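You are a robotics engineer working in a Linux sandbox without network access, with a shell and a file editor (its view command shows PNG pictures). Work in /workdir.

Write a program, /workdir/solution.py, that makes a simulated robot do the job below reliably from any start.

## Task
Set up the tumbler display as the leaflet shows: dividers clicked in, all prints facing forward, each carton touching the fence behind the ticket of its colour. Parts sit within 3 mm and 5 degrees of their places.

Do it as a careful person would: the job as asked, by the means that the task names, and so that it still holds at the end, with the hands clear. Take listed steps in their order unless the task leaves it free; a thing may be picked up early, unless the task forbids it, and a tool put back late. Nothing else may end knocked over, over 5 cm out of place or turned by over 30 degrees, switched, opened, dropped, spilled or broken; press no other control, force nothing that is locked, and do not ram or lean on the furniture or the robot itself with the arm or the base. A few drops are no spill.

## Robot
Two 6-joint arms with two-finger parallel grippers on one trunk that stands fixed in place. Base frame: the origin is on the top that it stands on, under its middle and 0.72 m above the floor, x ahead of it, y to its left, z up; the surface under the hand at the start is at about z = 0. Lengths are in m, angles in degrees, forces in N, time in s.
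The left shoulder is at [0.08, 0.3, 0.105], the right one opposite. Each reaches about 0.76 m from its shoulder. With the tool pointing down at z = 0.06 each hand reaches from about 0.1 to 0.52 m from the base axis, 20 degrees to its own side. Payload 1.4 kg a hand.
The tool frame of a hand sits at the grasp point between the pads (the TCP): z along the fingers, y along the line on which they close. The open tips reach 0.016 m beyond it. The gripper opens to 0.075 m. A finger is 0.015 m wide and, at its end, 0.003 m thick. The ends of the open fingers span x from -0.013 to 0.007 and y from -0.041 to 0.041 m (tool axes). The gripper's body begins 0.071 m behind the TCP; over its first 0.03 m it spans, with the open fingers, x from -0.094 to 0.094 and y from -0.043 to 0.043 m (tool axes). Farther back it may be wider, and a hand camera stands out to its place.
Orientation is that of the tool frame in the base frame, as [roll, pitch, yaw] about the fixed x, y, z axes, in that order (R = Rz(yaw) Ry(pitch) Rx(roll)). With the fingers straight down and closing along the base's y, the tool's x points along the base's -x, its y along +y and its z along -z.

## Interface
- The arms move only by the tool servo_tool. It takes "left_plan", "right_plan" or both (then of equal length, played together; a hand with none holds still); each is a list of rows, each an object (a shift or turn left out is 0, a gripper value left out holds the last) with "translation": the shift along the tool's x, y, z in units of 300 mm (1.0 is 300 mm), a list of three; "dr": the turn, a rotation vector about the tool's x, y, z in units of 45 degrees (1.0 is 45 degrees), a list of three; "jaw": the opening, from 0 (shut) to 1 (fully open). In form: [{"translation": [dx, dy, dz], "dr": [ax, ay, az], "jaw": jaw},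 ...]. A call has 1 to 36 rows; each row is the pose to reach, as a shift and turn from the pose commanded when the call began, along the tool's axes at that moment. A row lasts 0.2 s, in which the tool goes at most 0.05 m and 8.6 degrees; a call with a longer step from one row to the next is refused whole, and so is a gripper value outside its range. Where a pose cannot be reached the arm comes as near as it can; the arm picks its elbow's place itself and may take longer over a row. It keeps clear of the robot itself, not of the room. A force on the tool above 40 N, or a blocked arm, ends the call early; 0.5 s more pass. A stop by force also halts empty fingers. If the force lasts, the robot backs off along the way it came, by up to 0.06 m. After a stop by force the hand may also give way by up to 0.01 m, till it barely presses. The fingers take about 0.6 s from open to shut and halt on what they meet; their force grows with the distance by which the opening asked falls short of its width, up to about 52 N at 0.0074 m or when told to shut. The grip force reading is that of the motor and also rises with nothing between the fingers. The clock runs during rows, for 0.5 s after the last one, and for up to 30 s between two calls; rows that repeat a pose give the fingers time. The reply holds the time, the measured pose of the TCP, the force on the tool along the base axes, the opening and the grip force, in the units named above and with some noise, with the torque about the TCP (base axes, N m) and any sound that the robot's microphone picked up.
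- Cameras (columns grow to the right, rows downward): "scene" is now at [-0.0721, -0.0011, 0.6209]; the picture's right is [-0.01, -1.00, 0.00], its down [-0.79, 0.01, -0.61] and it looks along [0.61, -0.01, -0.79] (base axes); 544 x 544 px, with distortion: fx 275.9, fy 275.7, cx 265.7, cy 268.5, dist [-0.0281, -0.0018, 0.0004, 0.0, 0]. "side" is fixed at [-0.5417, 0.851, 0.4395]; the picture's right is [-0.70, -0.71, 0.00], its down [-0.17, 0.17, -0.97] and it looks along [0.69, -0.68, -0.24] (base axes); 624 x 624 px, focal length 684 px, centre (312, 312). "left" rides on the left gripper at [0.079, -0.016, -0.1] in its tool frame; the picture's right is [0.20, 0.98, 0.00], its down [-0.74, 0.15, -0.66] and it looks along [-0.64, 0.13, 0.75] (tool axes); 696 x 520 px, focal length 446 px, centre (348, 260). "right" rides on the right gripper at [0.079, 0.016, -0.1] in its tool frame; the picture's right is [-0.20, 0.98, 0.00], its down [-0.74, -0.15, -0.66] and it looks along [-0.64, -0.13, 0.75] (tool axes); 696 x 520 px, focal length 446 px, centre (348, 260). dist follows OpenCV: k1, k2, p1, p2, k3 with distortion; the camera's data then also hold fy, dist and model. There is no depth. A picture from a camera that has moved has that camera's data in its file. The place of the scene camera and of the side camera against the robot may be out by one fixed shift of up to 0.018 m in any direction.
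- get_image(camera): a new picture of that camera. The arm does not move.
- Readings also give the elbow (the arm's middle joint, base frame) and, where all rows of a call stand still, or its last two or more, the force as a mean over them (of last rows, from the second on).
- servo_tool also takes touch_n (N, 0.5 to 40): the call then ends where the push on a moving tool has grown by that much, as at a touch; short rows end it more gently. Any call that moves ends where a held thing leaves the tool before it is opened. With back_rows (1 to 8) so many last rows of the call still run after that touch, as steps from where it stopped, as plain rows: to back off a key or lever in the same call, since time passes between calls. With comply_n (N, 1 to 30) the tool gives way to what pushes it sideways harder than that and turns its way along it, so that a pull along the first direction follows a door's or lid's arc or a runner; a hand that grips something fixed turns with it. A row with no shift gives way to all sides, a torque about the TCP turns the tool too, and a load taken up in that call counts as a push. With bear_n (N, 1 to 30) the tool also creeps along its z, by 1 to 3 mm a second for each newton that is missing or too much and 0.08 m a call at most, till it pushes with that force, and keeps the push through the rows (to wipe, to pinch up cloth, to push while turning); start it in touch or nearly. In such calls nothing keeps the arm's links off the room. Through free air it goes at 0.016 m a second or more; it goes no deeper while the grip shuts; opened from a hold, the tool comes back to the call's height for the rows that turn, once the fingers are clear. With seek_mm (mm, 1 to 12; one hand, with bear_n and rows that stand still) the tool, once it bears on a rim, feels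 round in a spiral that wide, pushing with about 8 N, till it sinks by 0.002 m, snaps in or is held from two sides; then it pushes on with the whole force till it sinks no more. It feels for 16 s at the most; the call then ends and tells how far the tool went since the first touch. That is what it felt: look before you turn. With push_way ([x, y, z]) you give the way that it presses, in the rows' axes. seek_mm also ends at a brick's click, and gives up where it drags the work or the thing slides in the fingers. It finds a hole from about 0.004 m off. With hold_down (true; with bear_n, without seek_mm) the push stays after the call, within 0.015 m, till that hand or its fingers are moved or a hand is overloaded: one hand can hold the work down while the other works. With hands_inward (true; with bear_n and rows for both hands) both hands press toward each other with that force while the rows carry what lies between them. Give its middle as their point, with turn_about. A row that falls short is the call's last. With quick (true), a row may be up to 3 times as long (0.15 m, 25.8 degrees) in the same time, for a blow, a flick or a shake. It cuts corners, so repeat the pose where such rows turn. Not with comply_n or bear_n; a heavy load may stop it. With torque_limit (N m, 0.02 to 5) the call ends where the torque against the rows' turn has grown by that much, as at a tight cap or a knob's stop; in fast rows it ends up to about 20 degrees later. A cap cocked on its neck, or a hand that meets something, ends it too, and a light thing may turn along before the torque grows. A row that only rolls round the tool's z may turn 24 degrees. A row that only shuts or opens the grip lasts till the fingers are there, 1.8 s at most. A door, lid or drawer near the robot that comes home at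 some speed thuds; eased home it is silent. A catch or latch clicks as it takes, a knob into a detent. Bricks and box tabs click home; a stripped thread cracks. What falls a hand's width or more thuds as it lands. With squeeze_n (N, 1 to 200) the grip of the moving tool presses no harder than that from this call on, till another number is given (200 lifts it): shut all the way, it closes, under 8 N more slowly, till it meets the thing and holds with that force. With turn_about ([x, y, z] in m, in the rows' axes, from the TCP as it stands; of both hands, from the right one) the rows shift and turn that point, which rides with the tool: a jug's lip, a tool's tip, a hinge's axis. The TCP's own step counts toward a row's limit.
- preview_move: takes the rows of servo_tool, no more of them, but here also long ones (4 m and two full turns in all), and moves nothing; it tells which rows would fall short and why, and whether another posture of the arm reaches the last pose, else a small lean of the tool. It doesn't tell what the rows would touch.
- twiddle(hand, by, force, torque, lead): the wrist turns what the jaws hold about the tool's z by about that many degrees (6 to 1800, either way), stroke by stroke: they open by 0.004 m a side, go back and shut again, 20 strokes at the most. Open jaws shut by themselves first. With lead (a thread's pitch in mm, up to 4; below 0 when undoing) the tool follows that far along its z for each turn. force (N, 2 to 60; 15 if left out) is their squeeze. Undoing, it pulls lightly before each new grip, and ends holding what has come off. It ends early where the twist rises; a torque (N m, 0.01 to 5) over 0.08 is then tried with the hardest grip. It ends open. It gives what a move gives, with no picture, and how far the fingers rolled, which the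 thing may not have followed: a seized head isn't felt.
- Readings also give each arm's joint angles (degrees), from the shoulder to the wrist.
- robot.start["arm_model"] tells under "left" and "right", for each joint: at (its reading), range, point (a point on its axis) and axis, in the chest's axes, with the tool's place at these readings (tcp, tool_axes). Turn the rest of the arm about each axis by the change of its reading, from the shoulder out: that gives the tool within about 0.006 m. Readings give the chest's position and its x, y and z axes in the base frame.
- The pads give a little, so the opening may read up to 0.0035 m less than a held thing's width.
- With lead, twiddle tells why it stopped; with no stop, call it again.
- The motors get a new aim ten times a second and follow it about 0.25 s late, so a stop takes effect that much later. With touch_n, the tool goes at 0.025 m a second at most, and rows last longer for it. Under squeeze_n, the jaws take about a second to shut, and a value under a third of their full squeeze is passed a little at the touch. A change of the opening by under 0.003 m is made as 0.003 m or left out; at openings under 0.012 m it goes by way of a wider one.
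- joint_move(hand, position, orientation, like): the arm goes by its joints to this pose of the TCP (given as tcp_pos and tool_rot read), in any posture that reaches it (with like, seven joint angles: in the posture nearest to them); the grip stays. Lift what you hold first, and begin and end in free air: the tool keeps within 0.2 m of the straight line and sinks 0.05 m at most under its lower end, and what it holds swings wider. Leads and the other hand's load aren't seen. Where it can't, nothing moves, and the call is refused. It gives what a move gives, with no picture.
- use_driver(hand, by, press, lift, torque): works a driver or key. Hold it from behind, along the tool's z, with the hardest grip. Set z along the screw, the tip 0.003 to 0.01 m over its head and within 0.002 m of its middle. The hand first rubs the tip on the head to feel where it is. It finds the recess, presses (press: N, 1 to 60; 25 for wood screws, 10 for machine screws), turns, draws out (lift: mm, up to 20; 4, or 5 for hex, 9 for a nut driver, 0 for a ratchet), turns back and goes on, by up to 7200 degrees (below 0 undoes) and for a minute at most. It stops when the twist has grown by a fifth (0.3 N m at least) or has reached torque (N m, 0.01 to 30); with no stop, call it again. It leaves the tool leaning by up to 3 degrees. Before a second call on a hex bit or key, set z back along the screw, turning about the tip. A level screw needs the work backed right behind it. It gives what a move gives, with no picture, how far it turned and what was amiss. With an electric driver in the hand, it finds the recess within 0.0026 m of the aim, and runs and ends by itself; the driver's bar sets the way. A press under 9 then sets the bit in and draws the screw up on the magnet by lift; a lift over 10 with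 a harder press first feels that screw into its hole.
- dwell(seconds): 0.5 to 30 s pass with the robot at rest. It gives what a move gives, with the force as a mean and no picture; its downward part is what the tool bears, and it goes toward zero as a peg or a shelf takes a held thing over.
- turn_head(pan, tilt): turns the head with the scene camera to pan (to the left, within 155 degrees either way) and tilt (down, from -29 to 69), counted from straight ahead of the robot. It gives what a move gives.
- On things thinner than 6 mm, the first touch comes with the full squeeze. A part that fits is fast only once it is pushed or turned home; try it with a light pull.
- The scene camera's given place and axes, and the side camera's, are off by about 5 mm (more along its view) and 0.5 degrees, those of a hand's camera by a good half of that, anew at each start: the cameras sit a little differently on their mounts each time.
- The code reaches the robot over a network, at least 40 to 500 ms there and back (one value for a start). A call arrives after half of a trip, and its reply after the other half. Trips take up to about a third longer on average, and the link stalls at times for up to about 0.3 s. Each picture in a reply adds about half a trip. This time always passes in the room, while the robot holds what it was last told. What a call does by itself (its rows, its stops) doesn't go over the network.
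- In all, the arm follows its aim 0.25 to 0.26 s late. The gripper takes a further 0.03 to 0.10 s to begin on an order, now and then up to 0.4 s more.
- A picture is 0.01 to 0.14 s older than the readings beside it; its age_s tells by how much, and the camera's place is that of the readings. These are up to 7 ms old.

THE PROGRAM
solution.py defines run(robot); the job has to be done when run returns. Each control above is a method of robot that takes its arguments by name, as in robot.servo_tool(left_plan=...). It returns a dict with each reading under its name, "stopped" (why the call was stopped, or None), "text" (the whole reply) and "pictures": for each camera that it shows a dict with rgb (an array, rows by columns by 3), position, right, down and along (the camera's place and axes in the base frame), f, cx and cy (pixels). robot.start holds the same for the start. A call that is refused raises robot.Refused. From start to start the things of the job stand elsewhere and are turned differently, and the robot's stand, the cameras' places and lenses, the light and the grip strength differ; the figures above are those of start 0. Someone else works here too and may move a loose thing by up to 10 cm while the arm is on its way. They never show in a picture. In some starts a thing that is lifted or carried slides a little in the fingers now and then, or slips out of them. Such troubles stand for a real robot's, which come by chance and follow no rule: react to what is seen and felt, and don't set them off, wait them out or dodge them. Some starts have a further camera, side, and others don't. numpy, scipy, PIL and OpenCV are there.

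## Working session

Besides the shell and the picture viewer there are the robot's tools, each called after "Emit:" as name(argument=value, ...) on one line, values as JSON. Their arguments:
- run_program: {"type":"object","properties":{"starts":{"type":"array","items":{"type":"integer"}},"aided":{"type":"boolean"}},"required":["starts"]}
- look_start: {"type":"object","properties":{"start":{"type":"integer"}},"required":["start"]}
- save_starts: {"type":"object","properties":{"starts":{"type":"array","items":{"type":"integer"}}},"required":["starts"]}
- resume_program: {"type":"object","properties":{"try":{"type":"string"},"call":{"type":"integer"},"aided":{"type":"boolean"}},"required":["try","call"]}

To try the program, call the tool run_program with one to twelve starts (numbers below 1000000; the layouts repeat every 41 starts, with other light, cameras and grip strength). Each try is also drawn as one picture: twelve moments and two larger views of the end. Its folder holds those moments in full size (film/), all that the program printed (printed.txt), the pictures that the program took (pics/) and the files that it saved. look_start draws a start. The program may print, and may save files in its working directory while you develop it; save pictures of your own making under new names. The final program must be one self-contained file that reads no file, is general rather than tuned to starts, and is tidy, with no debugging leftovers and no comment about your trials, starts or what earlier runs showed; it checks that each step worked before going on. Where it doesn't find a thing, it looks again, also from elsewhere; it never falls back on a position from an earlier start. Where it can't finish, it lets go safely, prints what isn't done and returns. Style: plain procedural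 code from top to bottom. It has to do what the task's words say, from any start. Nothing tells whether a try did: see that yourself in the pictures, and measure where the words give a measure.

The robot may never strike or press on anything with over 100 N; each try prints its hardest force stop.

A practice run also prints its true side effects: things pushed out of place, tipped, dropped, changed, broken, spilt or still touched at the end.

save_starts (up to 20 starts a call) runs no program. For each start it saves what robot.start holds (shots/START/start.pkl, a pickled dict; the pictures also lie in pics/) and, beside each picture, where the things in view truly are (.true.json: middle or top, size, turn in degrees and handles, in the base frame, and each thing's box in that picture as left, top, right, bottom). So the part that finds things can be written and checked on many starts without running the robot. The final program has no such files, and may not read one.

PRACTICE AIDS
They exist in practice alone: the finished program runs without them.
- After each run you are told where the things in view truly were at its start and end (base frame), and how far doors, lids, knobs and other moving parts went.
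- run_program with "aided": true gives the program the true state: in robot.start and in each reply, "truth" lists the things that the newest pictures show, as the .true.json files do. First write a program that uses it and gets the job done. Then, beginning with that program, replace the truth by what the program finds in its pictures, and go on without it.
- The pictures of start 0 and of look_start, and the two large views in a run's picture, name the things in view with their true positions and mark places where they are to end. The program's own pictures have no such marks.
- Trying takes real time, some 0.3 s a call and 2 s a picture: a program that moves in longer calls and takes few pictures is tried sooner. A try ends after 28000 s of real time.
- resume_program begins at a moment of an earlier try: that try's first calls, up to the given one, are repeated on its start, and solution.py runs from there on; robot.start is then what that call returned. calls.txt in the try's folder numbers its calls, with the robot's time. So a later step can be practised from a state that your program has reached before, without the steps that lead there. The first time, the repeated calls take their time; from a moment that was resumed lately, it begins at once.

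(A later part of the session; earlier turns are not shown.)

```bash
cd /workdir; cat src/e_motion.py src/f_looking.py src/g_grasps.py
```

```text
# ---------------------------------------------------------------- moving an arm

ROOM = [box(shift(z=-1), (4000, 4000, 1000)), box(shift(-0.04), (150, 80, 700)), box(np.eye(4), (100, 100, 100))]
PARKED = {hand: np.array([-25 * SIDE[hand], -30, 72, 48, 0, 0]) * DEG for hand in HANDS}
STIFFNESS = np.array([80, 80, 80, 10, 10, 10])
SHORT = 'the arm did not get there'
WEIGHT = {'header': 0.45, 'carton': 1.0}
FRICTION = np.array([0.12, 0.25, 0.14, 0.16, 0.18, 0.16]) * DEG


class Trouble(Exception):
    """A step did not work."""


def other(hand):
    return HANDS[1 - HANDS.index(hand)]


def held_by(hand):
    return [name for name, thing in THINGS.items() if thing['on'] == hand and thing['kind']]


def read(reply):
    for hand, arm in ARMS.items():
        R = Rotation.from_euler('xyz', reply[hand + '_tool_rot'], degrees=True).as_matrix()
        q = (np.array(reply[hand + '_joint angles'])[[0, 1, 3, 4, 5, 6]] - (0, 0, 0, 0, 90, 0)) * DEG
        q[[0, 4, 5]] *= SIDE[hand]
        arm['q'] = angles_near(hand, pose(R, reply[hand + '_tcp_pos']), q)
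        arm['width'] = reply[hand + '_gripper_width']
        arm['force'] = np.array(reply[hand + '_contact_force'])


def send(hand, aims, opening=None, **options):
    """Gives the motors these angles, a row each. Tells why the arm stopped early, if it did."""
    arm = ARMS[hand]
    for first in range(0, len(aims), 36):
        part = aims[first:first + 36]
        steps = [twist(inv(fk(hand, arm['aim'])) @ T) for T in fk(hand, part)]
        rows = [{'translation': list(v[:3] / 0.3), 'dr': list(v[3:] / (45 * DEG))} for v in steps]
        if opening is not None:
            rows[0]['jaw'] = float(np.clip(opening / OPENING, 0, 1))
        reply = WORLD['robot'].servo_tool(**{hand + '_plan': rows}, **options)
        DEV.sent(hand, part, opening, options, reply)  #D
        read(reply)
        arm['aim'] = part[-1]
        arm['heard'] += reply['text']
        if reply['stopped'] or 'out of reach' in reply['text']:
            DEV.say('  stopped:', reply['stopped'], [x for x in reply['text'].splitlines() if 'short' in x])  #D
            arm['aim'] = arm['q']
            return reply['stopped'] or SHORT
    return None


def in_rows(hand, way, step, angle):
    """Spaces rows along a finely sampled way, so that the tool goes at most a step and an angle from row to row."""
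    D = inv(fk(hand, way[:-1])) @ fk(hand, way[1:])
    turns = Rotation.from_matrix(D[:, :3, :3]).magnitude()
    count = np.r_[0, np.cumsum(np.maximum(norm(D[:, :3, 3], axis=1) / step, turns / (angle * DEG)) + 1e-6)]
    marks = np.linspace(0, count[-1], int(count[-1]) + 2)[1:]
    return np.stack([np.interp(marks, count, angles) for angles in way.T], 1)


def drive(hand, way, step=0.008, angle=3, pushes=0, **options):
    """Takes the arm through true joint angles. The soft joints' aim leads by their friction and by their load:
    what the hand holds, and the pushes that it is to give (forces, and torques about the origin)."""
    arm, tools = ARMS[hand], fk(hand, way)
    pushes = pushes + np.zeros((len(way), 6))
    for name in held_by(hand):
        kind = THINGS[name]['kind']
        middle = (tools @ THINGS[name]['at'] @ shift(z=SIZE[kind][2] * MM / 2))[:, :3, 3]
        pushes += np.c_[0 * middle + (0, 0, 1), np.cross(middle, (0, 0, 1))] * WEIGHT.get(kind, 0)
    pushes[:, 3:] -= np.cross(tools[:, :3, 3], pushes[:, :3])
    way = motor_angles(hand, way) + np.einsum('nij,ni->nj', jacobian(hand, way), pushes) / STIFFNESS
    aims = [arm['aim']]
    for before, now in zip(np.vstack([arm['aim'] - FRICTION * arm['lead'], way]), way):
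        arm['lead'] = np.clip(arm['lead'] + (now - before) / (0.06 * DEG), -1, 1)
        aims.append(np.clip(now + FRICTION * arm['lead'], LOW - 6 * DEG * (np.arange(6) % 2 == 0), HIGH + 1.5 * DEG))
    return send(hand, in_rows(hand, np.array(aims), step, angle), **options)


def between(A, B):
    """Poses along the straight line from A to B."""
    v = twist(inv(A) @ B)
    count = int(max(norm(v[:3]) / (4 * MM), norm(v[3:]) / DEG)) + 3
    return A @ small_moves(np.linspace(0, 1, count + 1)[1:, None] * v)


def glide(hand, goals, step=0.008, pushes=None, **options):
    """Takes the tool along straight lines through these poses, each with its push. With pushes, the first
    pose is where it should be already."""
    if pushes is None:
        goals, pushes = [pose_of(hand)] + goals, np.zeros((len(goals) + 1, 6))
    lines = [between(A, B) for A, B in zip(goals, goals[1:])]
    way = ik(hand, np.concatenate(lines))
    if slack(way).min() < -7:
        raise Trouble('a pose is out of reach')
    pushes = np.vstack([np.linspace(a, b, len(line) + 1)[1:] for a, b, line in zip(pushes, pushes[1:], lines)])
    return drive(hand, way, step, pushes=pushes, **options)


def push(force, T):
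    """A force along the axes of the frame T at its origin, as a force and a torque about the base frame's."""
    force = T[:3, :3] @ force
    return np.r_[force, np.cross(T[:3, 3], force)]


def grip(hand, opening, squeeze=200):
    send(hand, np.array([ARMS[hand]['aim']] * 3), opening, squeeze_n=squeeze)


def obstacles(*left_out):
    """Boxes for all that stands in the room, but for these things."""
    standing = [name for name, thing in THINGS.items() if thing['on'] not in HANDS and name not in left_out]
    return ROOM + boxes_of(standing) + [box(pose_of(name), *zone) for name in standing
                                        for zone in KEEP_OUT.get(THINGS[name]['kind'], [])]


def load_balls(name):
    """Balls along the edges of a held thing, in the tool's frame."""
    points = THINGS[name]['shape']['points']
    points = points[np.unique(np.round(points / 0.025), axis=0, return_index=True)[1]]
    return np.c_[carry(THINGS[name]['at'], points), np.full(len(points), 0.003)]


def clearance(hand, q, at_tool, boxes, others=True):
    """How far the arm at these angles is from the boxes and from what the robot keeps free round itself."""
    centres, radii = arm_balls(hand, q, at_tool)
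    least = gap(centres, radii, boxes)
    tool, size = centres[..., -len(at_tool):, :], at_tool[:, 3]
    foot = tool - BASE[hand]
    foot[..., 2] = np.maximum(foot[..., 2], 0)
    frames = joint_frames(hand, q)
    least = np.minimum(least, ((frames[4][..., :3, 3] - BASE[hand]) * frames[0][..., :3, 0]).sum(-1) - 0.03)
    upper = carry(inv(frames[1]), tool)
    upper[..., 2] -= np.clip(upper[..., 2], 0, UPPER)
    least = np.minimum(least, (np.minimum(norm(foot, axis=-1) - 0.066, norm(upper, axis=-1) - 0.05) - size).min(-1))
    rest = joint_frames(other(hand), true_angles(other(hand)) if others else PARKED[other(hand)])
    return np.minimum(least, gap(centres, radii, [box(shift(*BASE[other(hand)]), (130, 130, 150), (0, 0, -105)),
                                                  box(rest[1], (150, 150, 350), (0, 0, -10)),
                                                  box(rest[2], (170, 140, 330), (-20, 0, -10)),
                                                  box(rest[6], (260, 150, 300), (5, 0, -260))]))


def find_way(hand, start, goal, at_tool, boxes):
    """A way between two sets of joint angles that keeps clear of the room, and how clear it is all along."""
    need = min(0.015, *(clearance(hand, np.array([start, goal]), at_tool, boxes) - 0.003))
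    marks = np.r_[np.linspace(0, 1, 10)[1:] ** 2, np.linspace(1, 2, 9)[1:], 3 - np.linspace(1, 0, 10)[1:] ** 2]
    blend = np.maximum(0, 1 - np.abs(marks[:, None] - np.arange(4)))
    for scatters in ((0, 25, 15, 8, 30, 12, 6), (50, 30, 15, 8, 20, 10, 4), (70, 40, 25, 12, 30, 15, 6)) * 2:
        best = np.linspace(start, goal, 4)
        for attempt, scatter in enumerate(scatters):
            ways = np.repeat(best[None], 70 if scatter else 1, 0)
            noise = RANDOM.normal(size=(len(ways) - 1, 2, 6)) * 0.6 + RANDOM.normal(size=(len(ways) - 1, 1, 6)) * 0.8
            ways[1:, 1:3] = np.clip(ways[1:, 1:3] + noise * scatter * DEG * (0.5, 0.8, 0.8, 1, 0.6, 0.6),
                                    LOW + 6 * DEG, HIGH - 6 * DEG)
            gaps = clearance(hand, blend @ ways, at_tool, boxes)
            lengths = norm(np.diff(blend @ ways, axis=1, prepend=ways[:, :1]), axis=-1)
            risk = 2500 * np.maximum(0, 0.045 - gaps) ** 2 + 2000 * np.maximum(0, need + 0.001 - gaps)
            best = ways[(lengths * (1 + risk) + 0.02 * risk).sum(1).argmin()]
            way = np.vstack([np.linspace(a, b, 40, endpoint=False) for a, b in zip(best, best[1:])] + [goal])
            gaps = clearance(hand, way, at_tool, boxes)
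            if gaps.min() >= need and (attempt >= 3 or gaps[20:-20].min() > min(0.03, need + 0.012)):
                DEV.say('    travel', hand, attempt, 'gap', g(gaps[[0, 30, 60, 90, -1]] / MM, 0), g(gaps.min() / MM), g(goal / DEG, 0))  #D
                return way, gaps
    DEV.say('  no way', hand, g(gaps[::10] / MM, 0), g(start / DEG, 0), g(goal / DEG, 0))  #D
    raise Trouble('there is no clear way for the arm')


def travel(hand, goal, opening=None):
    """Takes the arm to these true joint angles."""
    at_tool = np.vstack([hand_balls(hand, max(ARMS[hand]['width'], opening or 0))]
                        + [load_balls(name) for name in held_by(hand)])
    for _ in range(3):
        way, gaps = find_way(hand, true_angles(hand), goal, at_tool, obstacles() + boxes_of(held_by(other(hand))))
        stop = drive(hand, way, np.clip(gaps * 0.9, 0.012, 0.044), 7.5, opening=opening)
        if not stop and np.abs(ARMS[hand]['aim'] - ARMS[hand]['q']).max() < 4 * DEG:
            return
        ARMS[hand]['aim'] = ARMS[hand]['q']
        if stop and stop != SHORT:
            break
    raise Trouble(stop or SHORT)


def park(hand):
    if np.abs(true_angles(hand) - PARKED[hand]).max() > 10 * DEG:
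        travel(hand, PARKED[hand])
# ---------------------------------------------------------------- looking at things


def look(eyes, *names):
    """Looks for these things with these cameras, the best view of each first; gives those that were found."""
    views, found = [take_view(eye) for eye in eyes], set()
    for name in names:
        for view in sorted(views, key=lambda view: blur(view, pose_of(view['camera']), name, boxes_of(THINGS))):
            if locate(view, name):
                found.add(name)
    return found


def blur(view, camera, name, boxes, balls=None):
    """About how many mm a thing's pose stays in doubt after a picture from a camera at this pose."""
    here, model = pose_of(name), THINGS[name]['shape']
    T = inv(camera) @ here
    some = {key: model[key][::1 + len(model['points']) // 300] for key in ('points', 'ways')}
    k, uv, normals = in_sight(view, some, T, [(to_box @ here, half) for to_box, half in boxes])
    points = carry(T, some['points'][k])
    if balls is not None:
        centres, rays = carry(inv(camera), balls[0]), points / norm(points, axis=1)[:, None]
        along = np.clip(rays @ centres.T, 0, norm(points, axis=1)[:, None])
        free = (norm(along[..., None] * rays[:, None] - centres, axis=-1) > balls[1] + 0.005).all(1)
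        points, normals = points[free], normals[free]
    a = np.c_[normals, -(normals * points[:, :2]).sum(1) / points[:, 2]] * view['K'][0, 0] / points[:, 2:] * MM
    J = np.c_[a, np.cross(points - T[:3, 3], a) / 0.06]
    return np.trace(inv(J.T @ J / (1 + len(J) / 150) + np.eye(6) / 100)) ** 0.5 + 0.2 * len(some['points']) / (len(J) + 5)


def watch(hand, *names):
    """Takes a hand to where its camera has a good, safe view of these things. Tells whether there is such a place."""
    target = carry(pose_of(names[0]), THINGS[names[0]]['shape']['points']).mean(0)[None]
    q = RANDOM.uniform(LOW + 10 * DEG, HIGH - 10 * DEG, (100000, 6))
    q[:, 0] = np.arctan2(*(target[0] - BASE[hand])[1::-1]) + RANDOM.uniform(-1, 1, len(q))
    q[:, 3] = np.clip(RANDOM.uniform(90, 210, len(q)) * DEG - q[:, 1] - q[:, 2], LOW[3] + 0.15, HIGH[3] - 0.15)
    x, y, z = carry(inv(fk(hand, q) @ camera_mount(hand)), target)[:, 0].T
    q = q[(np.abs(x) < 0.45 * z) & (np.abs(y + 0.2 * z) < 0.3 * z) & (z > 0.16) & (z < 0.55)][:4000]
    room = clearance(hand, q, hand_balls(hand, OPENING), obstacles() + boxes_of(held_by(other(hand))))
    q = q[room > max(0.012, min(0.04, 0.7 * room.max(initial=0)))][:200]
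    view = {'K': ARMS[hand]['K'], 'free': np.pad(np.full((480, 656), 9.0), 20)}
    mask_fingers(view, camera_mount(hand), OPENING)
    balls = arm_balls(other(hand), true_angles(other(hand)), hand_balls(other(hand), ARMS[other(hand)]['width']))
    boxes = [b for b in boxes_of(THINGS) if gap(target[None], 0, [b]) < 0.2]
    costs = [sum(blur(view, camera, name, boxes, balls) for name in names) for camera in fk(hand, q) @ camera_mount(hand)]
    costs += 0.15 * norm(q - true_angles(hand), axis=1)
    DEV.say('    watch', hand, names, len(q), g(np.sort(costs)[:3], 2))  #D
    if len(q):
        travel(hand, q[np.argmin(costs)], OPENING)
    return len(q) > 0

# ---------------------------------------------------------------- choosing grasps

# The steps of the leaflet: each part with its place along the deck, in mm.
LANES = {'yellow': -66, 'pink': 0, 'blue': 66}
STEPS = ([('header', 0)] + [('divider', x) for x in (-99, -33, 33, 99)] + [('fence', 0)]
         + [(kind, x) for kind in ('carton', 'ticket') for x in LANES.values()])
# For each kind of thing, in m and degrees: the opening to come with and to let go with, how far the hand stands
# back, how far it lifts, the length of the foot, its depth in the deck, and the tilt and lean to go in with.
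HANDLING = {
    'header': dict(opening=0.03, loose=0.016, back=0.06, lift=0.027, foot=0.21, depth=0.031, tilt=3.5, lean=5),
    'divider': dict(opening=0.022, loose=0.014, back=0.045, lift=0.035, foot=0.08, depth=0.01, tilt=6, lean=7),
    'fence': dict(opening=0.022, loose=0.012, back=0.04, lift=0.035, foot=0.21, depth=0.011, tilt=2.5, lean=6),
    'ticket': dict(opening=0.02, loose=0.012, back=0.035, lift=0.035, foot=0.048, depth=0.011, tilt=7, lean=17),
    'carton': dict(opening=0.075, loose=0.07, back=0.06, lift=0.03, foot=0.056, depth=0.0, tilt=0, lean=0),
    'deck': dict(opening=0.036, loose=0.03, back=0.04, lift=0.0)}


def homes(kind, x):
    """The place of a part on the deck; a plain part may go in either way round."""
    y, rim = {'header': (72, 38), 'divider': (8, 18), 'fence': (-52, 18), 'ticket': (-75, 18), 'carton': (-22.5, 18)}[kind]
    turns = {'divider': [90, -90], 'fence': [0, 180]}.get(kind, [0])
    return place(x * MM, y * MM, np.array(turns) * DEG, rim * MM - HANDLING[kind]['depth'])


def parts_for(kind, x):
    """The parts that are still to be set and would do for a step."""
    return [name for name, thing in THINGS.items() if thing['kind'] == kind and not thing.get('done')
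            and LANES.get(name.split()[0], x) == x]


def grasp_set(kind):
    """Poses of the tool on a thing, how much each is disliked, and the way back from it in the tool's axes.
    The deck is held by its ridge."""
    tilts = np.arange(-60, 61, 7.5)
    if kind == 'header':
        spots = [(x, 160, a) for x in np.linspace(-75, 75, 5) for a in tilts]
        spots += [(k * 80, z, k * a) for k in (-1, 1) for z in (70, 100, 130, 160) for a in np.arange(25, 101, 10)]
    else:
        xs, z = {'divider': (np.arange(-24, 25, 12), 38), 'fence': (np.arange(-82.5, 83, 16.5), 34), 'carton': ([0], 107),
                 'ticket': ([-6, 0, 6], 37), 'deck': (np.arange(-90, 91, 30), 38)}[kind]
        spots = [(x, z - 6 * abs(np.sin(a * DEG)) * (kind != 'deck'), a) for x in xs for a in tilts]
    faces = np.arange(0, 360, 90 if kind == 'carton' else 180) * DEG
    poses = np.array([shift(y=RIDGE[1][1] * MM * (kind == 'deck')) @ turn(2, face) @ shift(x * MM, 0, z * MM)
                      @ turn(1, np.pi + a * DEG) for x, z, a in spots for face in faces])
    dislike = [abs(x) / SIZE[kind][0] + (a / 70) ** 2 * (0.2 if kind == 'header' else 1) for x, _, a in spots]
    body = hand_balls('right', 0)[FINGERS:] * (1, 0, 1, 1)
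    free = gap(carry(poses, body[:, :3]), body[:, 3], [box(np.eye(4), SIZE[kind])]) > 0.003
    away = np.tile([0, 0, -HANDLING[kind]['back']], (len(poses), 1))
    aside = (kind == 'header') & (np.abs(poses[:, 0, 3]) > 0.078)
    away[aside] = poses[aside, 0, :3] * np.sign(poses[aside, :1, 3]) * 0.055
    return poses[free], np.repeat(dislike, len(faces))[free], shift(*away[free].T)


GRASPS = {kind: grasp_set(kind) for kind in HANDLING}


def entering(kind, end, side, depth, inset=0.0, across=0.0, tilt=1.0, lean=1.0):
    """The pose of a plate against its place. It tilts to one end and leans to one side, so that one corner
    of its foot is the lowest: that one is at a depth under the rim, inset from the end and across to that side."""
    how = HANDLING[kind]
    corner = end * how['foot'] / 2
    return (shift(corner - end * inset, side * across, how['depth'] - depth) @ turn(0, -side * lean * how['lean'] * DEG)
            @ turn(1, end * tilt * how['tilt'] * DEG) @ shift(-corner))


# A ticket goes in leaning forward, for the hand has no room before the cartons. Then the opened
# fingers stand it up, so that it drops home: they are where they would hold it in this pose.
TICKET_GUIDE = shift(0, -0.0025, 0.04) @ turn(0, 22 * DEG) @ shift(z=-0.03)


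def taking(kind, T):
    """The poses that the tool passes to take a thing at T, for each grasp."""
    G = T @ GRASPS[kind][0]
    return np.stack([G, G @ GRASPS[kind][2], shift(z=HANDLING[kind]['lift']) @ G])


def setting(kind, T):
    """The poses that the tool passes to set a part into its place T, for each grasp."""
    if kind == 'carton':
        seated, above = np.eye(4), shift(0, 0.004, 0.06)
    else:
        seated = TICKET_GUIDE if kind == 'ticket' else np.eye(4)
        above = entering(kind, 1, -1, -0.03, tilt=0, lean=kind == 'ticket')
    G = GRASPS[kind][0]
    return np.stack([T @ seated @ G, T @ seated @ G @ GRASPS[kind][2], T @ above @ G])


def ease(hand, poses, opening, boxes):
    """How easily the arm takes all poses along the first axis: from 0 (just) to 1; below 0 it can't."""
    q = ik(hand, poses)
    score = np.minimum((slack(q - ARMS[hand]['bias']).min(0) - 1) / 20, 1)
    some = score > 0
    if boxes and some.any():
        balls = hand_balls(hand, opening)
        body = clearance(hand, q[:, some], balls[FINGERS:], boxes, False) / 0.015
        fingers = (gap(carry(poses[:, some], balls[:FINGERS, :3]), balls[:FINGERS, 3], boxes) + 0.002) / 0.005
        score[some] = np.minimum(score[some], np.minimum(body, fingers).min(0))
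    return score


def grasp_scores(name, sources, places):
    """For each hand, each pair of a source and a place, and each grasp: how well it brings a part there."""
    kind = THINGS[name]['kind']
    boxes, how = obstacles(name), HANDLING[kind]
    both = np.array([np.minimum(ease(hand, taking(kind, sources[:, None]), how['opening'], boxes),
                                ease(hand, setting(kind, places[:, None]), how['loose'], boxes)) for hand in HANDS])
    return np.where(both > 0, np.sqrt(np.abs(both)) - 0.5 * GRASPS[kind][1], -np.inf)


def best_grasp(name, places):
    """The score, hand, grasp and place with which a part gets most easily to one of these places (base frame)."""
    scores = grasp_scores(name, pose_of(name)[None], places)
    hand, k, grasp = np.unravel_index(scores.argmax(), scores.shape)
    return scores.max(), HANDS[hand], grasp, k
```

```bash
cd /workdir; cat src/h_parts.py src/i_cartons.py src/j_deck.py src/k_steps.py
```

```text
# ---------------------------------------------------------------- taking and setting the parts

IN_HAND = (1.0, 0.3, 1.0, 0.3, 1.0, 0.3)
SLID = (6, 0.3, 8, 0.5, 5, 0.5)
ON_TABLE = (2, 2, 0, 0, 0, 1.5)
CARTON_SQUEEZE = 9
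IN_SLOT = (0.5, 0.5, 0.5, 2.5, 0.5, 0.3)


def see(hand, name):
    """Looks at a part and at what it stands in."""
    on = THINGS[name]['on']
    return name in look([hand], *([on] if on else []), name)


def close_on(hand, name, chosen, thickness):
    """Comes up to a thing, looking as it goes, and grips it with the chosen grasp. Gives that grasp's pose."""
    kind = THINGS[name]['kind']
    grasp, _, away = (part[chosen] for part in GRASPS[kind])
    ARMS[hand]['away'] = away
    travel(hand, ik(hand, pose_of(name) @ grasp @ away), HANDLING[kind]['opening'])
    doubt(name, IN_SLOT if THINGS[name]['on'] else ON_TABLE)
    for ahead in (0.5, 0):
        if not see(hand, name):
            raise Trouble(f'the {name} is not where it was')
        if glide(hand, [pose_of(name) @ grasp @ shift(*away[:3, 3] * k) for k in (ahead + 0.4, ahead)]):
            raise Trouble(f'the hand met something on its way to the {name}')
    grip(hand, 0, CARTON_SQUEEZE if kind == 'carton' else 200)
    DEV.say('  gripped', ARMS[hand]['width'], f(inv(pose_of(name) @ grasp) @ pose_of(hand)))  #D
    if not max(0.0012, thickness - 0.0045) < ARMS[hand]['width'] < thickness + 0.004:
        raise Trouble(f'the fingers missed the {name}')
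    return grasp


def let_go(hand, name):
    """Opens the fingers and draws the hand back."""
    grip(hand, HANDLING[THINGS[name]['kind']]['loose'])
    glide(hand, [pose_of(hand) @ ARMS[hand]['away']])


def take(hand, name, chosen):
    """Takes a part with this grasp and lifts it out."""
    kind = THINGS[name]['kind']
    grasp = close_on(hand, name, chosen, SIZE[kind][1] * MM)
    start = pose_of(name)
    x, _, z, _, pitch, _ = twist(inv(grasp) @ inv(start) @ pose_of(hand))
    held = grasp @ shift(x, 0, z) @ turn(1, pitch)
    set_thing(name, hand, inv(held), [0] * 6)
    if glide(hand, [start @ shift(z=HANDLING[kind]['lift']) @ held]):
        raise Trouble(f'the {name} did not come out')
    slid(name, SLID)
    look([hand], name)


def slid(name, sizes):
    """Allows for a held part having moved between the pads, by mm and degrees along the tool's axes."""
    A, slot = outward(inv(THINGS[name]['at'])), THINGS[name]['slot']
    WORLD['errors'][slot, slot] += A @ np.diag((np.array(sizes) * np.repeat([MM, DEG], 3)) ** 2) @ A.T


def put(hand, name, goal, stages, end=0, step=0.003):
    """Takes a held part through stages against its place on the deck: a pose each, and the force (N)
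    with which the middle or an end of its foot is to push there."""
    foot = pose_of('deck') @ goal @ shift(end * HANDLING[THINGS[name]['kind']]['foot'] / 2)
    return glide(hand, [tool_for(name, goal, T) for T, _ in stages], step, [push(force, foot) for _, force in stages], angle=1.2)


def offset(name, goal, end=0):
    """Where the middle or an end of a part's foot is against its place on the deck, and how it is turned."""
    corner = shift(end * HANDLING[THINGS[name]['kind']]['foot'] / 2)
    return twist(inv(pose_of('deck') @ goal @ corner) @ pose_of(name) @ corner)


def tool_for(name, goal, T):
    return pose_of('deck') @ goal @ T @ inv(THINGS[name]['at'])


def measure(eyes, name, goal, end=0):
    """Looks at a held part over the deck, and gives its offset."""
    slid(name, IN_HAND)
    found = look(eyes, 'deck', name)
    if name not in found:
        slid(name, SLID)
        found |= look(eyes, 'deck', name)
    for thing in ('deck', name):
        if thing not in found:
            raise Trouble(f'the {thing} is not where it was')
    DEV.say('  offset', f(offset(name, goal, end)), 'sd', f(np.sqrt(np.diag(doubt_between(name, 'deck', pose_of(name))))), ARMS[THINGS[name]['on']]['force'])  #D
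    DEV.check(name)  #D
    return offset(name, goal, end)


def insert(hand, name, goal):
    """Sets a held plate into its slot: one corner goes in first and finds the slot's side and end."""
    kind = THINGS[name]['kind']
    full = HANDLING[kind]['depth']
    at_tool, boxes = hand_balls(hand, 0.004), obstacles()
    ways = [(end, side) for end in (-1, 1) for side in (-1, 1) if kind != 'ticket' or side < 0]
    q = ik(hand, np.array([[tool_for(name, goal, entering(kind, *way, depth)) for way in ways] for depth in (-0.02, 0.005)]))
    room = np.minimum(clearance(hand, q, at_tool, boxes) / MM, slack(q)).min(0)
    end, side = ways[(np.minimum(room, 12) + [np.sign(inv(THINGS[name]['at'])[0, 3]) * e for e, _ in ways]).argmax()]
    DEV.say('  ways', g(room), end, side)  #D
    travel(hand, ik(hand, tool_for(name, goal, entering(kind, end, side, -0.03, 0.005, -0.003))))
    eyes = [hand] + ['scene'] * (kind == 'header')
    if watch(other(hand), name, 'deck'):
        eyes = [other(hand)] + eyes
    slid(name, SLID)
    measure(eyes, name, goal, end)
    deep = 0.004 if kind == 'ticket' else 0.006
    caught = entering(kind, end, side, deep, -0.001), (end * 2, 0, -1.5)
    for back, force in ((0.002, 2.5), (0.0035, 3.5), (0.002, 5), (0.005, 4), (0, 0)):
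        if not force:
            raise Trouble(f'the {name} does not find its slot')
        glide(hand, [tool_for(name, goal, entering(kind, end, side, -0.006, 0.005, -back))], 0.005)
        measure(eyes, name, goal, end)
        put(hand, name, goal, [(entering(kind, end, side, -0.005, 0.005, -back), (0, 0, 0)),
                               (entering(kind, end, side, 0.001, 0.005, -back), (0, 0, -0.6 * force)),
                               (entering(kind, end, side, 0.001, 0.005, 0.002), (0, side * force, -0.6 * force)),
                               (entering(kind, end, side, deep, 0.005, 0), (0, 0, -0.6 * force)), caught], end)
        if measure(eyes, name, goal, end)[2] < full - deep / 2:
            break
    if kind == 'ticket':
        put(hand, name, goal, [caught, (entering(kind, end, side, 0.004, -0.0005, tilt=0), (end, 0, -1.5))], end)
        measure(eyes, name, goal)
        held, foot = inv(THINGS[name]['at']), pose_of('deck') @ goal
        glide(hand, [pose_of(hand)])
        grip(hand, 0.008)
        move_to(name, 'deck', [0] * 6)
        glide(hand, [foot @ shift(y=y) @ TICKET_GUIDE @ held for y in (-0.002, 0.002, -0.001, 0)], 0.002, opening=0.011)
        set_thing(name, 'deck', goal, (1, 1, 4, 5, 2, 0.5))
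        look(eyes, 'deck', name)
        DEV.say('  guided', f(offset(name, goal)))  #D
        DEV.check(name)  #D
        grip(hand, 0.014)
        glide(hand, [shift(z=0.012) @ pose_of(hand)], 0.004)
    else:
        put(hand, name, goal, [caught, (entering(kind, end, side, 0.006, -0.001, lean=0), caught[1]),
                               (entering(kind, end, side, 0.008, -0.001, tilt=0, lean=0), caught[1]), (np.eye(4), (0, 0, -2))], end)
        measure(eyes, name, goal)
        ARMS[hand]['heard'] = ''
        for force in (12, 18, 24, 30, 35) if kind == 'divider' else (5,):
            put(hand, name, goal, [(np.eye(4), (0, 0, -2 if force < 15 else 6 - force)), (np.eye(4), (0, 0, -force))])
            DEV.say('  press', force, f(offset(name, goal)), ARMS[hand]['force'], [x for x in ARMS[hand]['heard'].splitlines() if 'heard' in x])  #D
            if 'snap' in ARMS[hand]['heard']:
                break
        put(hand, name, goal, [(np.eye(4), (0, 0, -force)), (np.eye(4), (0, 0, 0))], step=0.006)
        measure(eyes, name, goal)
        move_to(name, 'deck', (1, 0.5, 1, 2.5, 1, 0.3))
    let_go(hand, name)
    look(eyes, 'deck', name)
    park(other(hand))
    THINGS[name]['done'] = True
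    DEV.say('  placed', f(offset(name, goal)))  #D
    DEV.check(name)  #D

# ---------------------------------------------------------------- the cartons


def free_spot(name, goal):
    """A pose on the table to which a hand can bring a carton: one from which a hand can take it on to its goal,
    or without a goal, one that is out of the deck's way. Also gives the score of the worse of those grasps."""
    spots = place(RANDOM.uniform(0.15, 0.48, 3000), RANDOM.uniform(-0.6, 0.6, 3000), RANDOM.uniform(-np.pi, np.pi, 3000))
    spots = spots[gap(carry(spots, np.array([[0, 0, 0.01], [0, 0, 0.12]])), 0.04, obstacles(name)[1:]) > 0.035][:250]
    first, far = grasp_scores(name, pose_of(name)[None], spots).max((0, 2)), norm(spots[:, :2, 3] - pose_of('deck')[:2, 3], axis=1)
    second = first if goal is None else np.maximum(grasp_scores(name, spots, goal[None]).max((0, 2)), -3)
    k = (first + second + (8 * np.minimum(far, 0.45) if goal is None else -far)).argmax()
    return spots[k], min(first[k], second[k])


def move_carton(name, spot):
    """Stands a carton on another spot of the table."""
    _, hand, grasp, _ = best_grasp(name, spot[None])
    DEV.say('TURN', name, hand, f(spot))  #D
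    park(other(hand))
    take(hand, name, grasp)
    travel(hand, ik(hand, spot @ shift(z=0.035) @ inv(THINGS[name]['at'])))
    slid(name, SLID)
    look([hand, 'scene'], name)
    tools = [spot @ shift(z=z) @ inv(THINGS[name]['at']) for z in (0.03, 0.004, -0.004)]
    glide(hand, tools, 0.004)
    DEV.say('  set', f(inv(spot) @ pose_of(name)), ARMS[hand]['force'])  #D
    glide(hand, [pose_of(hand)])
    here = pose_of(name)
    set_thing(name, None, place(*here[:2, 3], yaw_of(here)), (4, 4, 0.1, 0, 0, 3))
    let_go(hand, name)
    look([hand], name)


def shelve(hand, name, goal):
    """Lowers a held carton into its lane and slides it up to the fence."""
    travel(hand, ik(hand, tool_for(name, goal, shift(0, 0.005, 0.075))))
    eyes = [other(hand)] * watch(other(hand), name, 'deck') + [hand]
    slid(name, SLID)
    measure(eyes, name, goal)
    for height in (0.052, 0.005):
        glide(hand, [tool_for(name, goal, shift(0, 0.005, z)) for z in (height + 0.005, height)], 0.005)
        measure(eyes, name, goal)
    put(hand, name, goal, [(shift(0, 0.005, 0.005), (0, 0, 0)), (shift(0, 0.003, 0.001), (0, 0, 0)),
                           (shift(0, -0.001, 0.001), (0, -1.5, 0)), (shift(0, -0.001, 0), (0, -1.5, -1)),
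                           (np.eye(4), (0, 0, -1))], step=0.0015)
    measure(eyes, name, goal)
    move_to(name, 'deck', (1, 1, 1, 1, 1, 1))
    let_go(hand, name)
    look(eyes, 'deck', name)
    park(other(hand))
    THINGS[name]['done'] = True
    DEV.say('  placed', f(offset(name, goal)))  #D
    DEV.check(name)  #D


# ---------------------------------------------------------------- turning the deck to where the arms can work on it


def deck_ease(decks, steps, boxes=None):
    """For each of the steps to come and each pose of the deck: how easy the hardest step up to that one would be.
    With boxes (and one pose) the arms' room is checked too."""
    built = [box(np.eye(4), *part) for part in SHAPES['deck']['blocks']]
    built += [box(homes(kind, x)[0], SIZE[kind]) for kind, x in STEPS if (kind, x) not in steps]
    least = np.ones((len(steps) + 1, len(decks)))
    for k, (kind, x) in enumerate(steps):
        how, alive = HANDLING[kind], np.flatnonzero(least[k] > 0)
        best = np.zeros(len(alive))
        display = [(to_box @ inv(decks[0]), half) for to_box, half in built if boxes]
        gone = [name for step in steps[:k] if step[0] != kind for name in parts_for(*step)]
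        takes = np.sort([[ease(hand, taking(kind, pose_of(name)), how['opening'], obstacles(name, *gone, *on_deck()) + display)
                          for hand in HANDS] for name in parts_for(kind, x)], 0)[-1 - sum(s[0] == kind == 'divider' for s in steps[:k])]
        if kind == 'carton':
            takes[:] = takes.max()
        for hand, take in zip(HANDS, takes) if len(alive) else ():
            body = hand_balls(hand, how['loose'])[FINGERS:]
            for home in homes(kind, x):
                tools = setting(kind, home)
                limit = np.minimum(take, gap(carry(tools, body[:, :3]), body[:, 3], built).min(0) / 0.015)
                limit = np.minimum(limit, 1.2 - 0.7 * GRASPS[kind][1])
                for some in np.array_split(np.flatnonzero(limit > 0), 8):
                    poses = decks[alive, None] @ tools[:, None, some]
                    best = np.maximum(best, np.minimum(ease(hand, poses, how['loose'], boxes and boxes + display), limit[some]).max(1, initial=0))
        least[k + 1] = 0
        least[k + 1, alive] = np.minimum(least[k, alive], best)
        built.append(box(homes(kind, x)[0], SIZE[kind]))
    return least[1:]


def worth_of(eases):
    """How good a pose of the deck is: from 0 to 1, by how many steps in a row are easy there."""
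    eases = np.sqrt(np.minimum(2 * eases, 1))
    return (eases[0] + eases.mean(0) + eases[-1]) / 3


def on_deck():
    return ['deck'] + [name for name, thing in THINGS.items() if thing['on'] == 'deck']


def deck_way(steps, now):
    """Poses that lead the deck, past all that stands round it, to a place that is worth clearly more for these
    steps than now; and that place's worth."""
    here, boxes = pose_of('deck'), obstacles(*on_deck())
    x, y, yaw = np.mgrid[-10:11, -10:11, -18:19]
    decks = place(here[0, 3] + x * 0.02, here[1, 3] + y * 0.02, yaw_of(here) + yaw * 10 * DEG)
    rim = shape(ring(0, 0, *SIZE['deck'][:2], 10), [], 15)['points']
    room = gap(carry(decks, rim), 0, boxes[1:] + [box(shift(*BASE[hand][:2]), (100, 210, 100)) for hand in HANDS])
    free = (room > min(0.008, room[10, 10, 18] - 0.003)) & (np.abs(decks[..., 0, 3] - 0.31) < max(0.13, abs(here[0, 3] - 0.31) + 0.01))
    toll = np.where(free, 100 * np.maximum(0, 0.03 - room), np.inf)
    strides = norm(np.mgrid[-1:2, -1:2, -1:2], axis=0)
    cost = np.where(x * x + y * y + yaw * yaw, np.inf, 0)
    for _ in range(40):
        cost = np.minimum(cost, grey_erosion(cost, structure=-strides, mode='constant', cval=np.inf) + toll)
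    spots = np.argwhere(np.isfinite(cost) & (room > 0.015) & ((x + y + yaw) % 3 == 0))
    worth = worth_of(deck_ease(decks[tuple(spots.T)], steps))
    bonus = 3 * np.minimum(room - 0.04, 0)[tuple(spots.T)] - 0.004 * cost[tuple(spots.T)]
    best, cost = (now + 0.03 if now > 0.1 else -1, [], now), np.pad(cost, 1, constant_values=np.inf)
    for _ in range(30 if len(spots) else 0):
        k = np.where(worth > 0, worth + bonus, -np.inf).argmax()
        if worth[k] <= 0 or worth[k] + bonus[k] < best[0] + 0.03:
            break
        exact, way, cell = worth_of(deck_ease(decks[tuple(spots[k])][None], steps, boxes))[0], [], spots[k]
        while cost[tuple(cell + 1)] > 0:
            way.insert(0, decks[tuple(cell)])
            around = cost[tuple(slice(i, i + 3) for i in cell)] + np.where(strides, strides, np.inf)
            cell = cell + np.unravel_index(around.argmin(), around.shape) - 1
        if exact > now + 0.03 and exact + bonus[k] > best[0]:
            grips = grips_for(way)
            exact *= grips < 5
            if exact and exact + bonus[k] - 0.02 * grips > best[0]:
                best = exact + bonus[k] - 0.02 * grips, way, exact
                DEV.say('   candidate', f(way[-1]), g([worth[k], exact, bonus[k], grips], 2))  #D
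        near = np.abs(spots - spots[k]).max(1) <= 2
        worth[near] = np.minimum(worth[near], exact + 0.1)
        worth[k] = 0
    return best[1:]


def deck_grasp(way):
    """The hand, the handle (the deck's ridge, or the header once that is in it) and the grasp that bring the deck
    farthest along these poses, and over how many of them."""
    handle = 'header' if THINGS['header']['on'] == 'deck' else 'deck'
    here, grasps, best = pose_of('deck'), inv(pose_of('deck')) @ pose_of(handle) @ GRASPS[handle][0], (0, None, None, 0)
    lead = np.clip(wrap(yaw_of(way[-1]) - yaw_of(here)), -25 * DEG, 25 * DEG)
    tools = np.array(way)[:, None] @ grasps
    ahead = shift(*tools[..., :3, 3].T).swapaxes(0, 1)
    ahead = ahead @ turn(2, lead) @ inv(ahead) @ tools
    for hand in HANDS:
        start = ease(hand, taking(handle, pose_of(handle))[:2], HANDLING[handle]['opening'], obstacles(handle))
        along = np.minimum.accumulate(np.minimum(start, ease(hand, np.stack([tools, ahead]), 0.02, obstacles(*on_deck()))))
        score = np.sqrt(np.clip(along, 0, 0.5)).sum(0) * (1 - 0.3 * GRASPS[handle][1] - 2 * grasps[:, 2, 3])
        if score.max() > best[0]:
            best = (score.max(), hand, score.argmax(), (along[:, score.argmax()] > 0).sum())
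    return best[1], handle, best[2], best[3]


def grips_for(way):
    """How many grips it takes to bring the deck along these poses; 5 stands for too many."""
    here, grips = THINGS['deck']['at'], 0
    while way and grips < 5:
        count = deck_grasp(way)[3]
        THINGS['deck']['at'], way, grips = way[count - 1], way[count:], grips + 1 if count else 5
    THINGS['deck']['at'] = here
    return grips


def drag_deck(way):
    """Slides the deck along these poses, as far as one grip allows. The grip gives, so the hand has to lead.
    Gives the poses that are left."""
    hand, handle, chosen, count = deck_grasp(way)
    if not count:
        return []
    DEV.say('DRAG', hand, handle, f(GRASPS[handle][0][chosen]), count, 'of', len(way), f(pose_of('deck')), f(way[-1]))  #D
    park(other(hand))
    close_on(hand, handle, chosen, (RIDGE[0] if handle == 'deck' else SIZE[handle])[1] * MM)
    aim, grasp = pose_of(hand), inv(pose_of('deck')) @ pose_of(hand)
    for _ in range(count + 6):
        misses = np.array([twist(inv(pose_of('deck')) @ T) for T in way[:count]]) * (1, 1, 0, 0, 0, 1)
        sizes = np.hypot(norm(misses[:, :2], axis=1) / 0.02, misses[:, 5] / (10 * DEG))
        if sizes[-1] < 0.4:
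            break
        k = min(sizes.argmin() + (2 if sizes.min() < 1 else 1), count - 1)
        miss = misses[k] * min(0.9, 2 / sizes[k])
        goal = pose_of('deck') @ nudge(miss) @ inv(pose_of('deck')) @ aim
        lag = twist(inv(pose_of('deck') @ nudge(miss) @ grasp) @ goal)
        if slack(ik(hand, goal)) < 0 or norm(lag[:3]) > 0.07 or norm(lag[3:]) > 48 * DEG:
            break
        before = pose_of(hand)
        stop = glide(hand, [aim, goal], 0.008, np.zeros((2, 6)))
        aim, moved = goal, twist(inv(pose_of('deck')) @ pose_of(hand) @ inv(before) @ pose_of('deck'))
        displace('deck', moved * (0.8, 0.8, 0, 0, 0, 0.7), (10, 10, 0, 0, 0, 6))
        found = look(['scene', hand], 'deck')
        DEV.say('  drag', k, f(inv(way[k]) @ pose_of('deck')), 'lag', f(lag), 'grip', f(inv(pose_of('deck') @ grasp) @ pose_of(hand)), ARMS[hand]['width'], ARMS[hand]['force'])  #D
        if stop or not found or ARMS[hand]['width'] < 0.0015:
            break
    glide(hand, [aim, pose_of('deck') @ grasp], 0.008, np.zeros((2, 6)))
    let_go(hand, handle)
    doubt('deck', (5, 5, 0, 0, 0, 3))
    look(['scene', hand], 'deck')
    return way[sizes.argmin() + (sizes.min() < 0.8):]


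def arrange(steps):
    """Brings the deck to where the next steps are easy; cartons that hem it in are set aside first."""
    aside = []
    for attempt in range(7):
        eases = deck_ease(pose_of('deck')[None], steps, obstacles(*on_deck()))
        now = worth_of(eases)[0]
        DEV.say('  deck ease', g(eases, 2), now)  #D
        if now > 0.8 or (eases[0, 0] > 0.25 and (steps != STEPS or attempt > 1)):
            return
        way, worth = deck_way(steps, now)
        cartons = [name for name, thing in THINGS.items() if thing['kind'] == 'carton' and thing['on'] is None
                   and name not in aside and norm(pose_of(name)[:2, 3] - pose_of('deck')[:2, 3]) < 0.3]
        if worth < 0.45 and cartons:
            aside.append(min(cartons, key=lambda name: norm(pose_of(name)[:2, 3] - pose_of('deck')[:2, 3])))
            spot, score = free_spot(aside[-1], None)
            if score > -1:
                move_carton(aside[-1], spot)
        elif not way:
            return
        else:
            for _ in range(5):
                way = way and drag_deck(way)

# ---------------------------------------------------------------- the steps


def set_part(kind, x):
    """Does one step of the leaflet. A carton that no grasp brings straight to its place is turned on the table first."""
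    goals = homes(kind, x)
    for turns in range(4):
        plans = {name: best_grasp(name, pose_of('deck') @ goals) for name in parts_for(kind, x)}
        name = max(plans, key=lambda name: plans[name][0])
        score, hand, chosen, k = plans[name]
        if kind != 'carton' or score > 0.5 or turns == 3:
            break
        spot, better = free_spot(name, pose_of('deck') @ goals[0])
        if better <= score + 0.2:
            break
        move_carton(name, spot)
    DEV.say('PLAN', name, x, score, hand, k, f(GRASPS[kind][0][chosen]))  #D
    if score < -1:
        raise Trouble(f'no hand can bring the {name} to its place')
    park(other(hand))
    take(hand, name, chosen)
    (shelve if kind == 'carton' else insert)(hand, name, goals[k])
```

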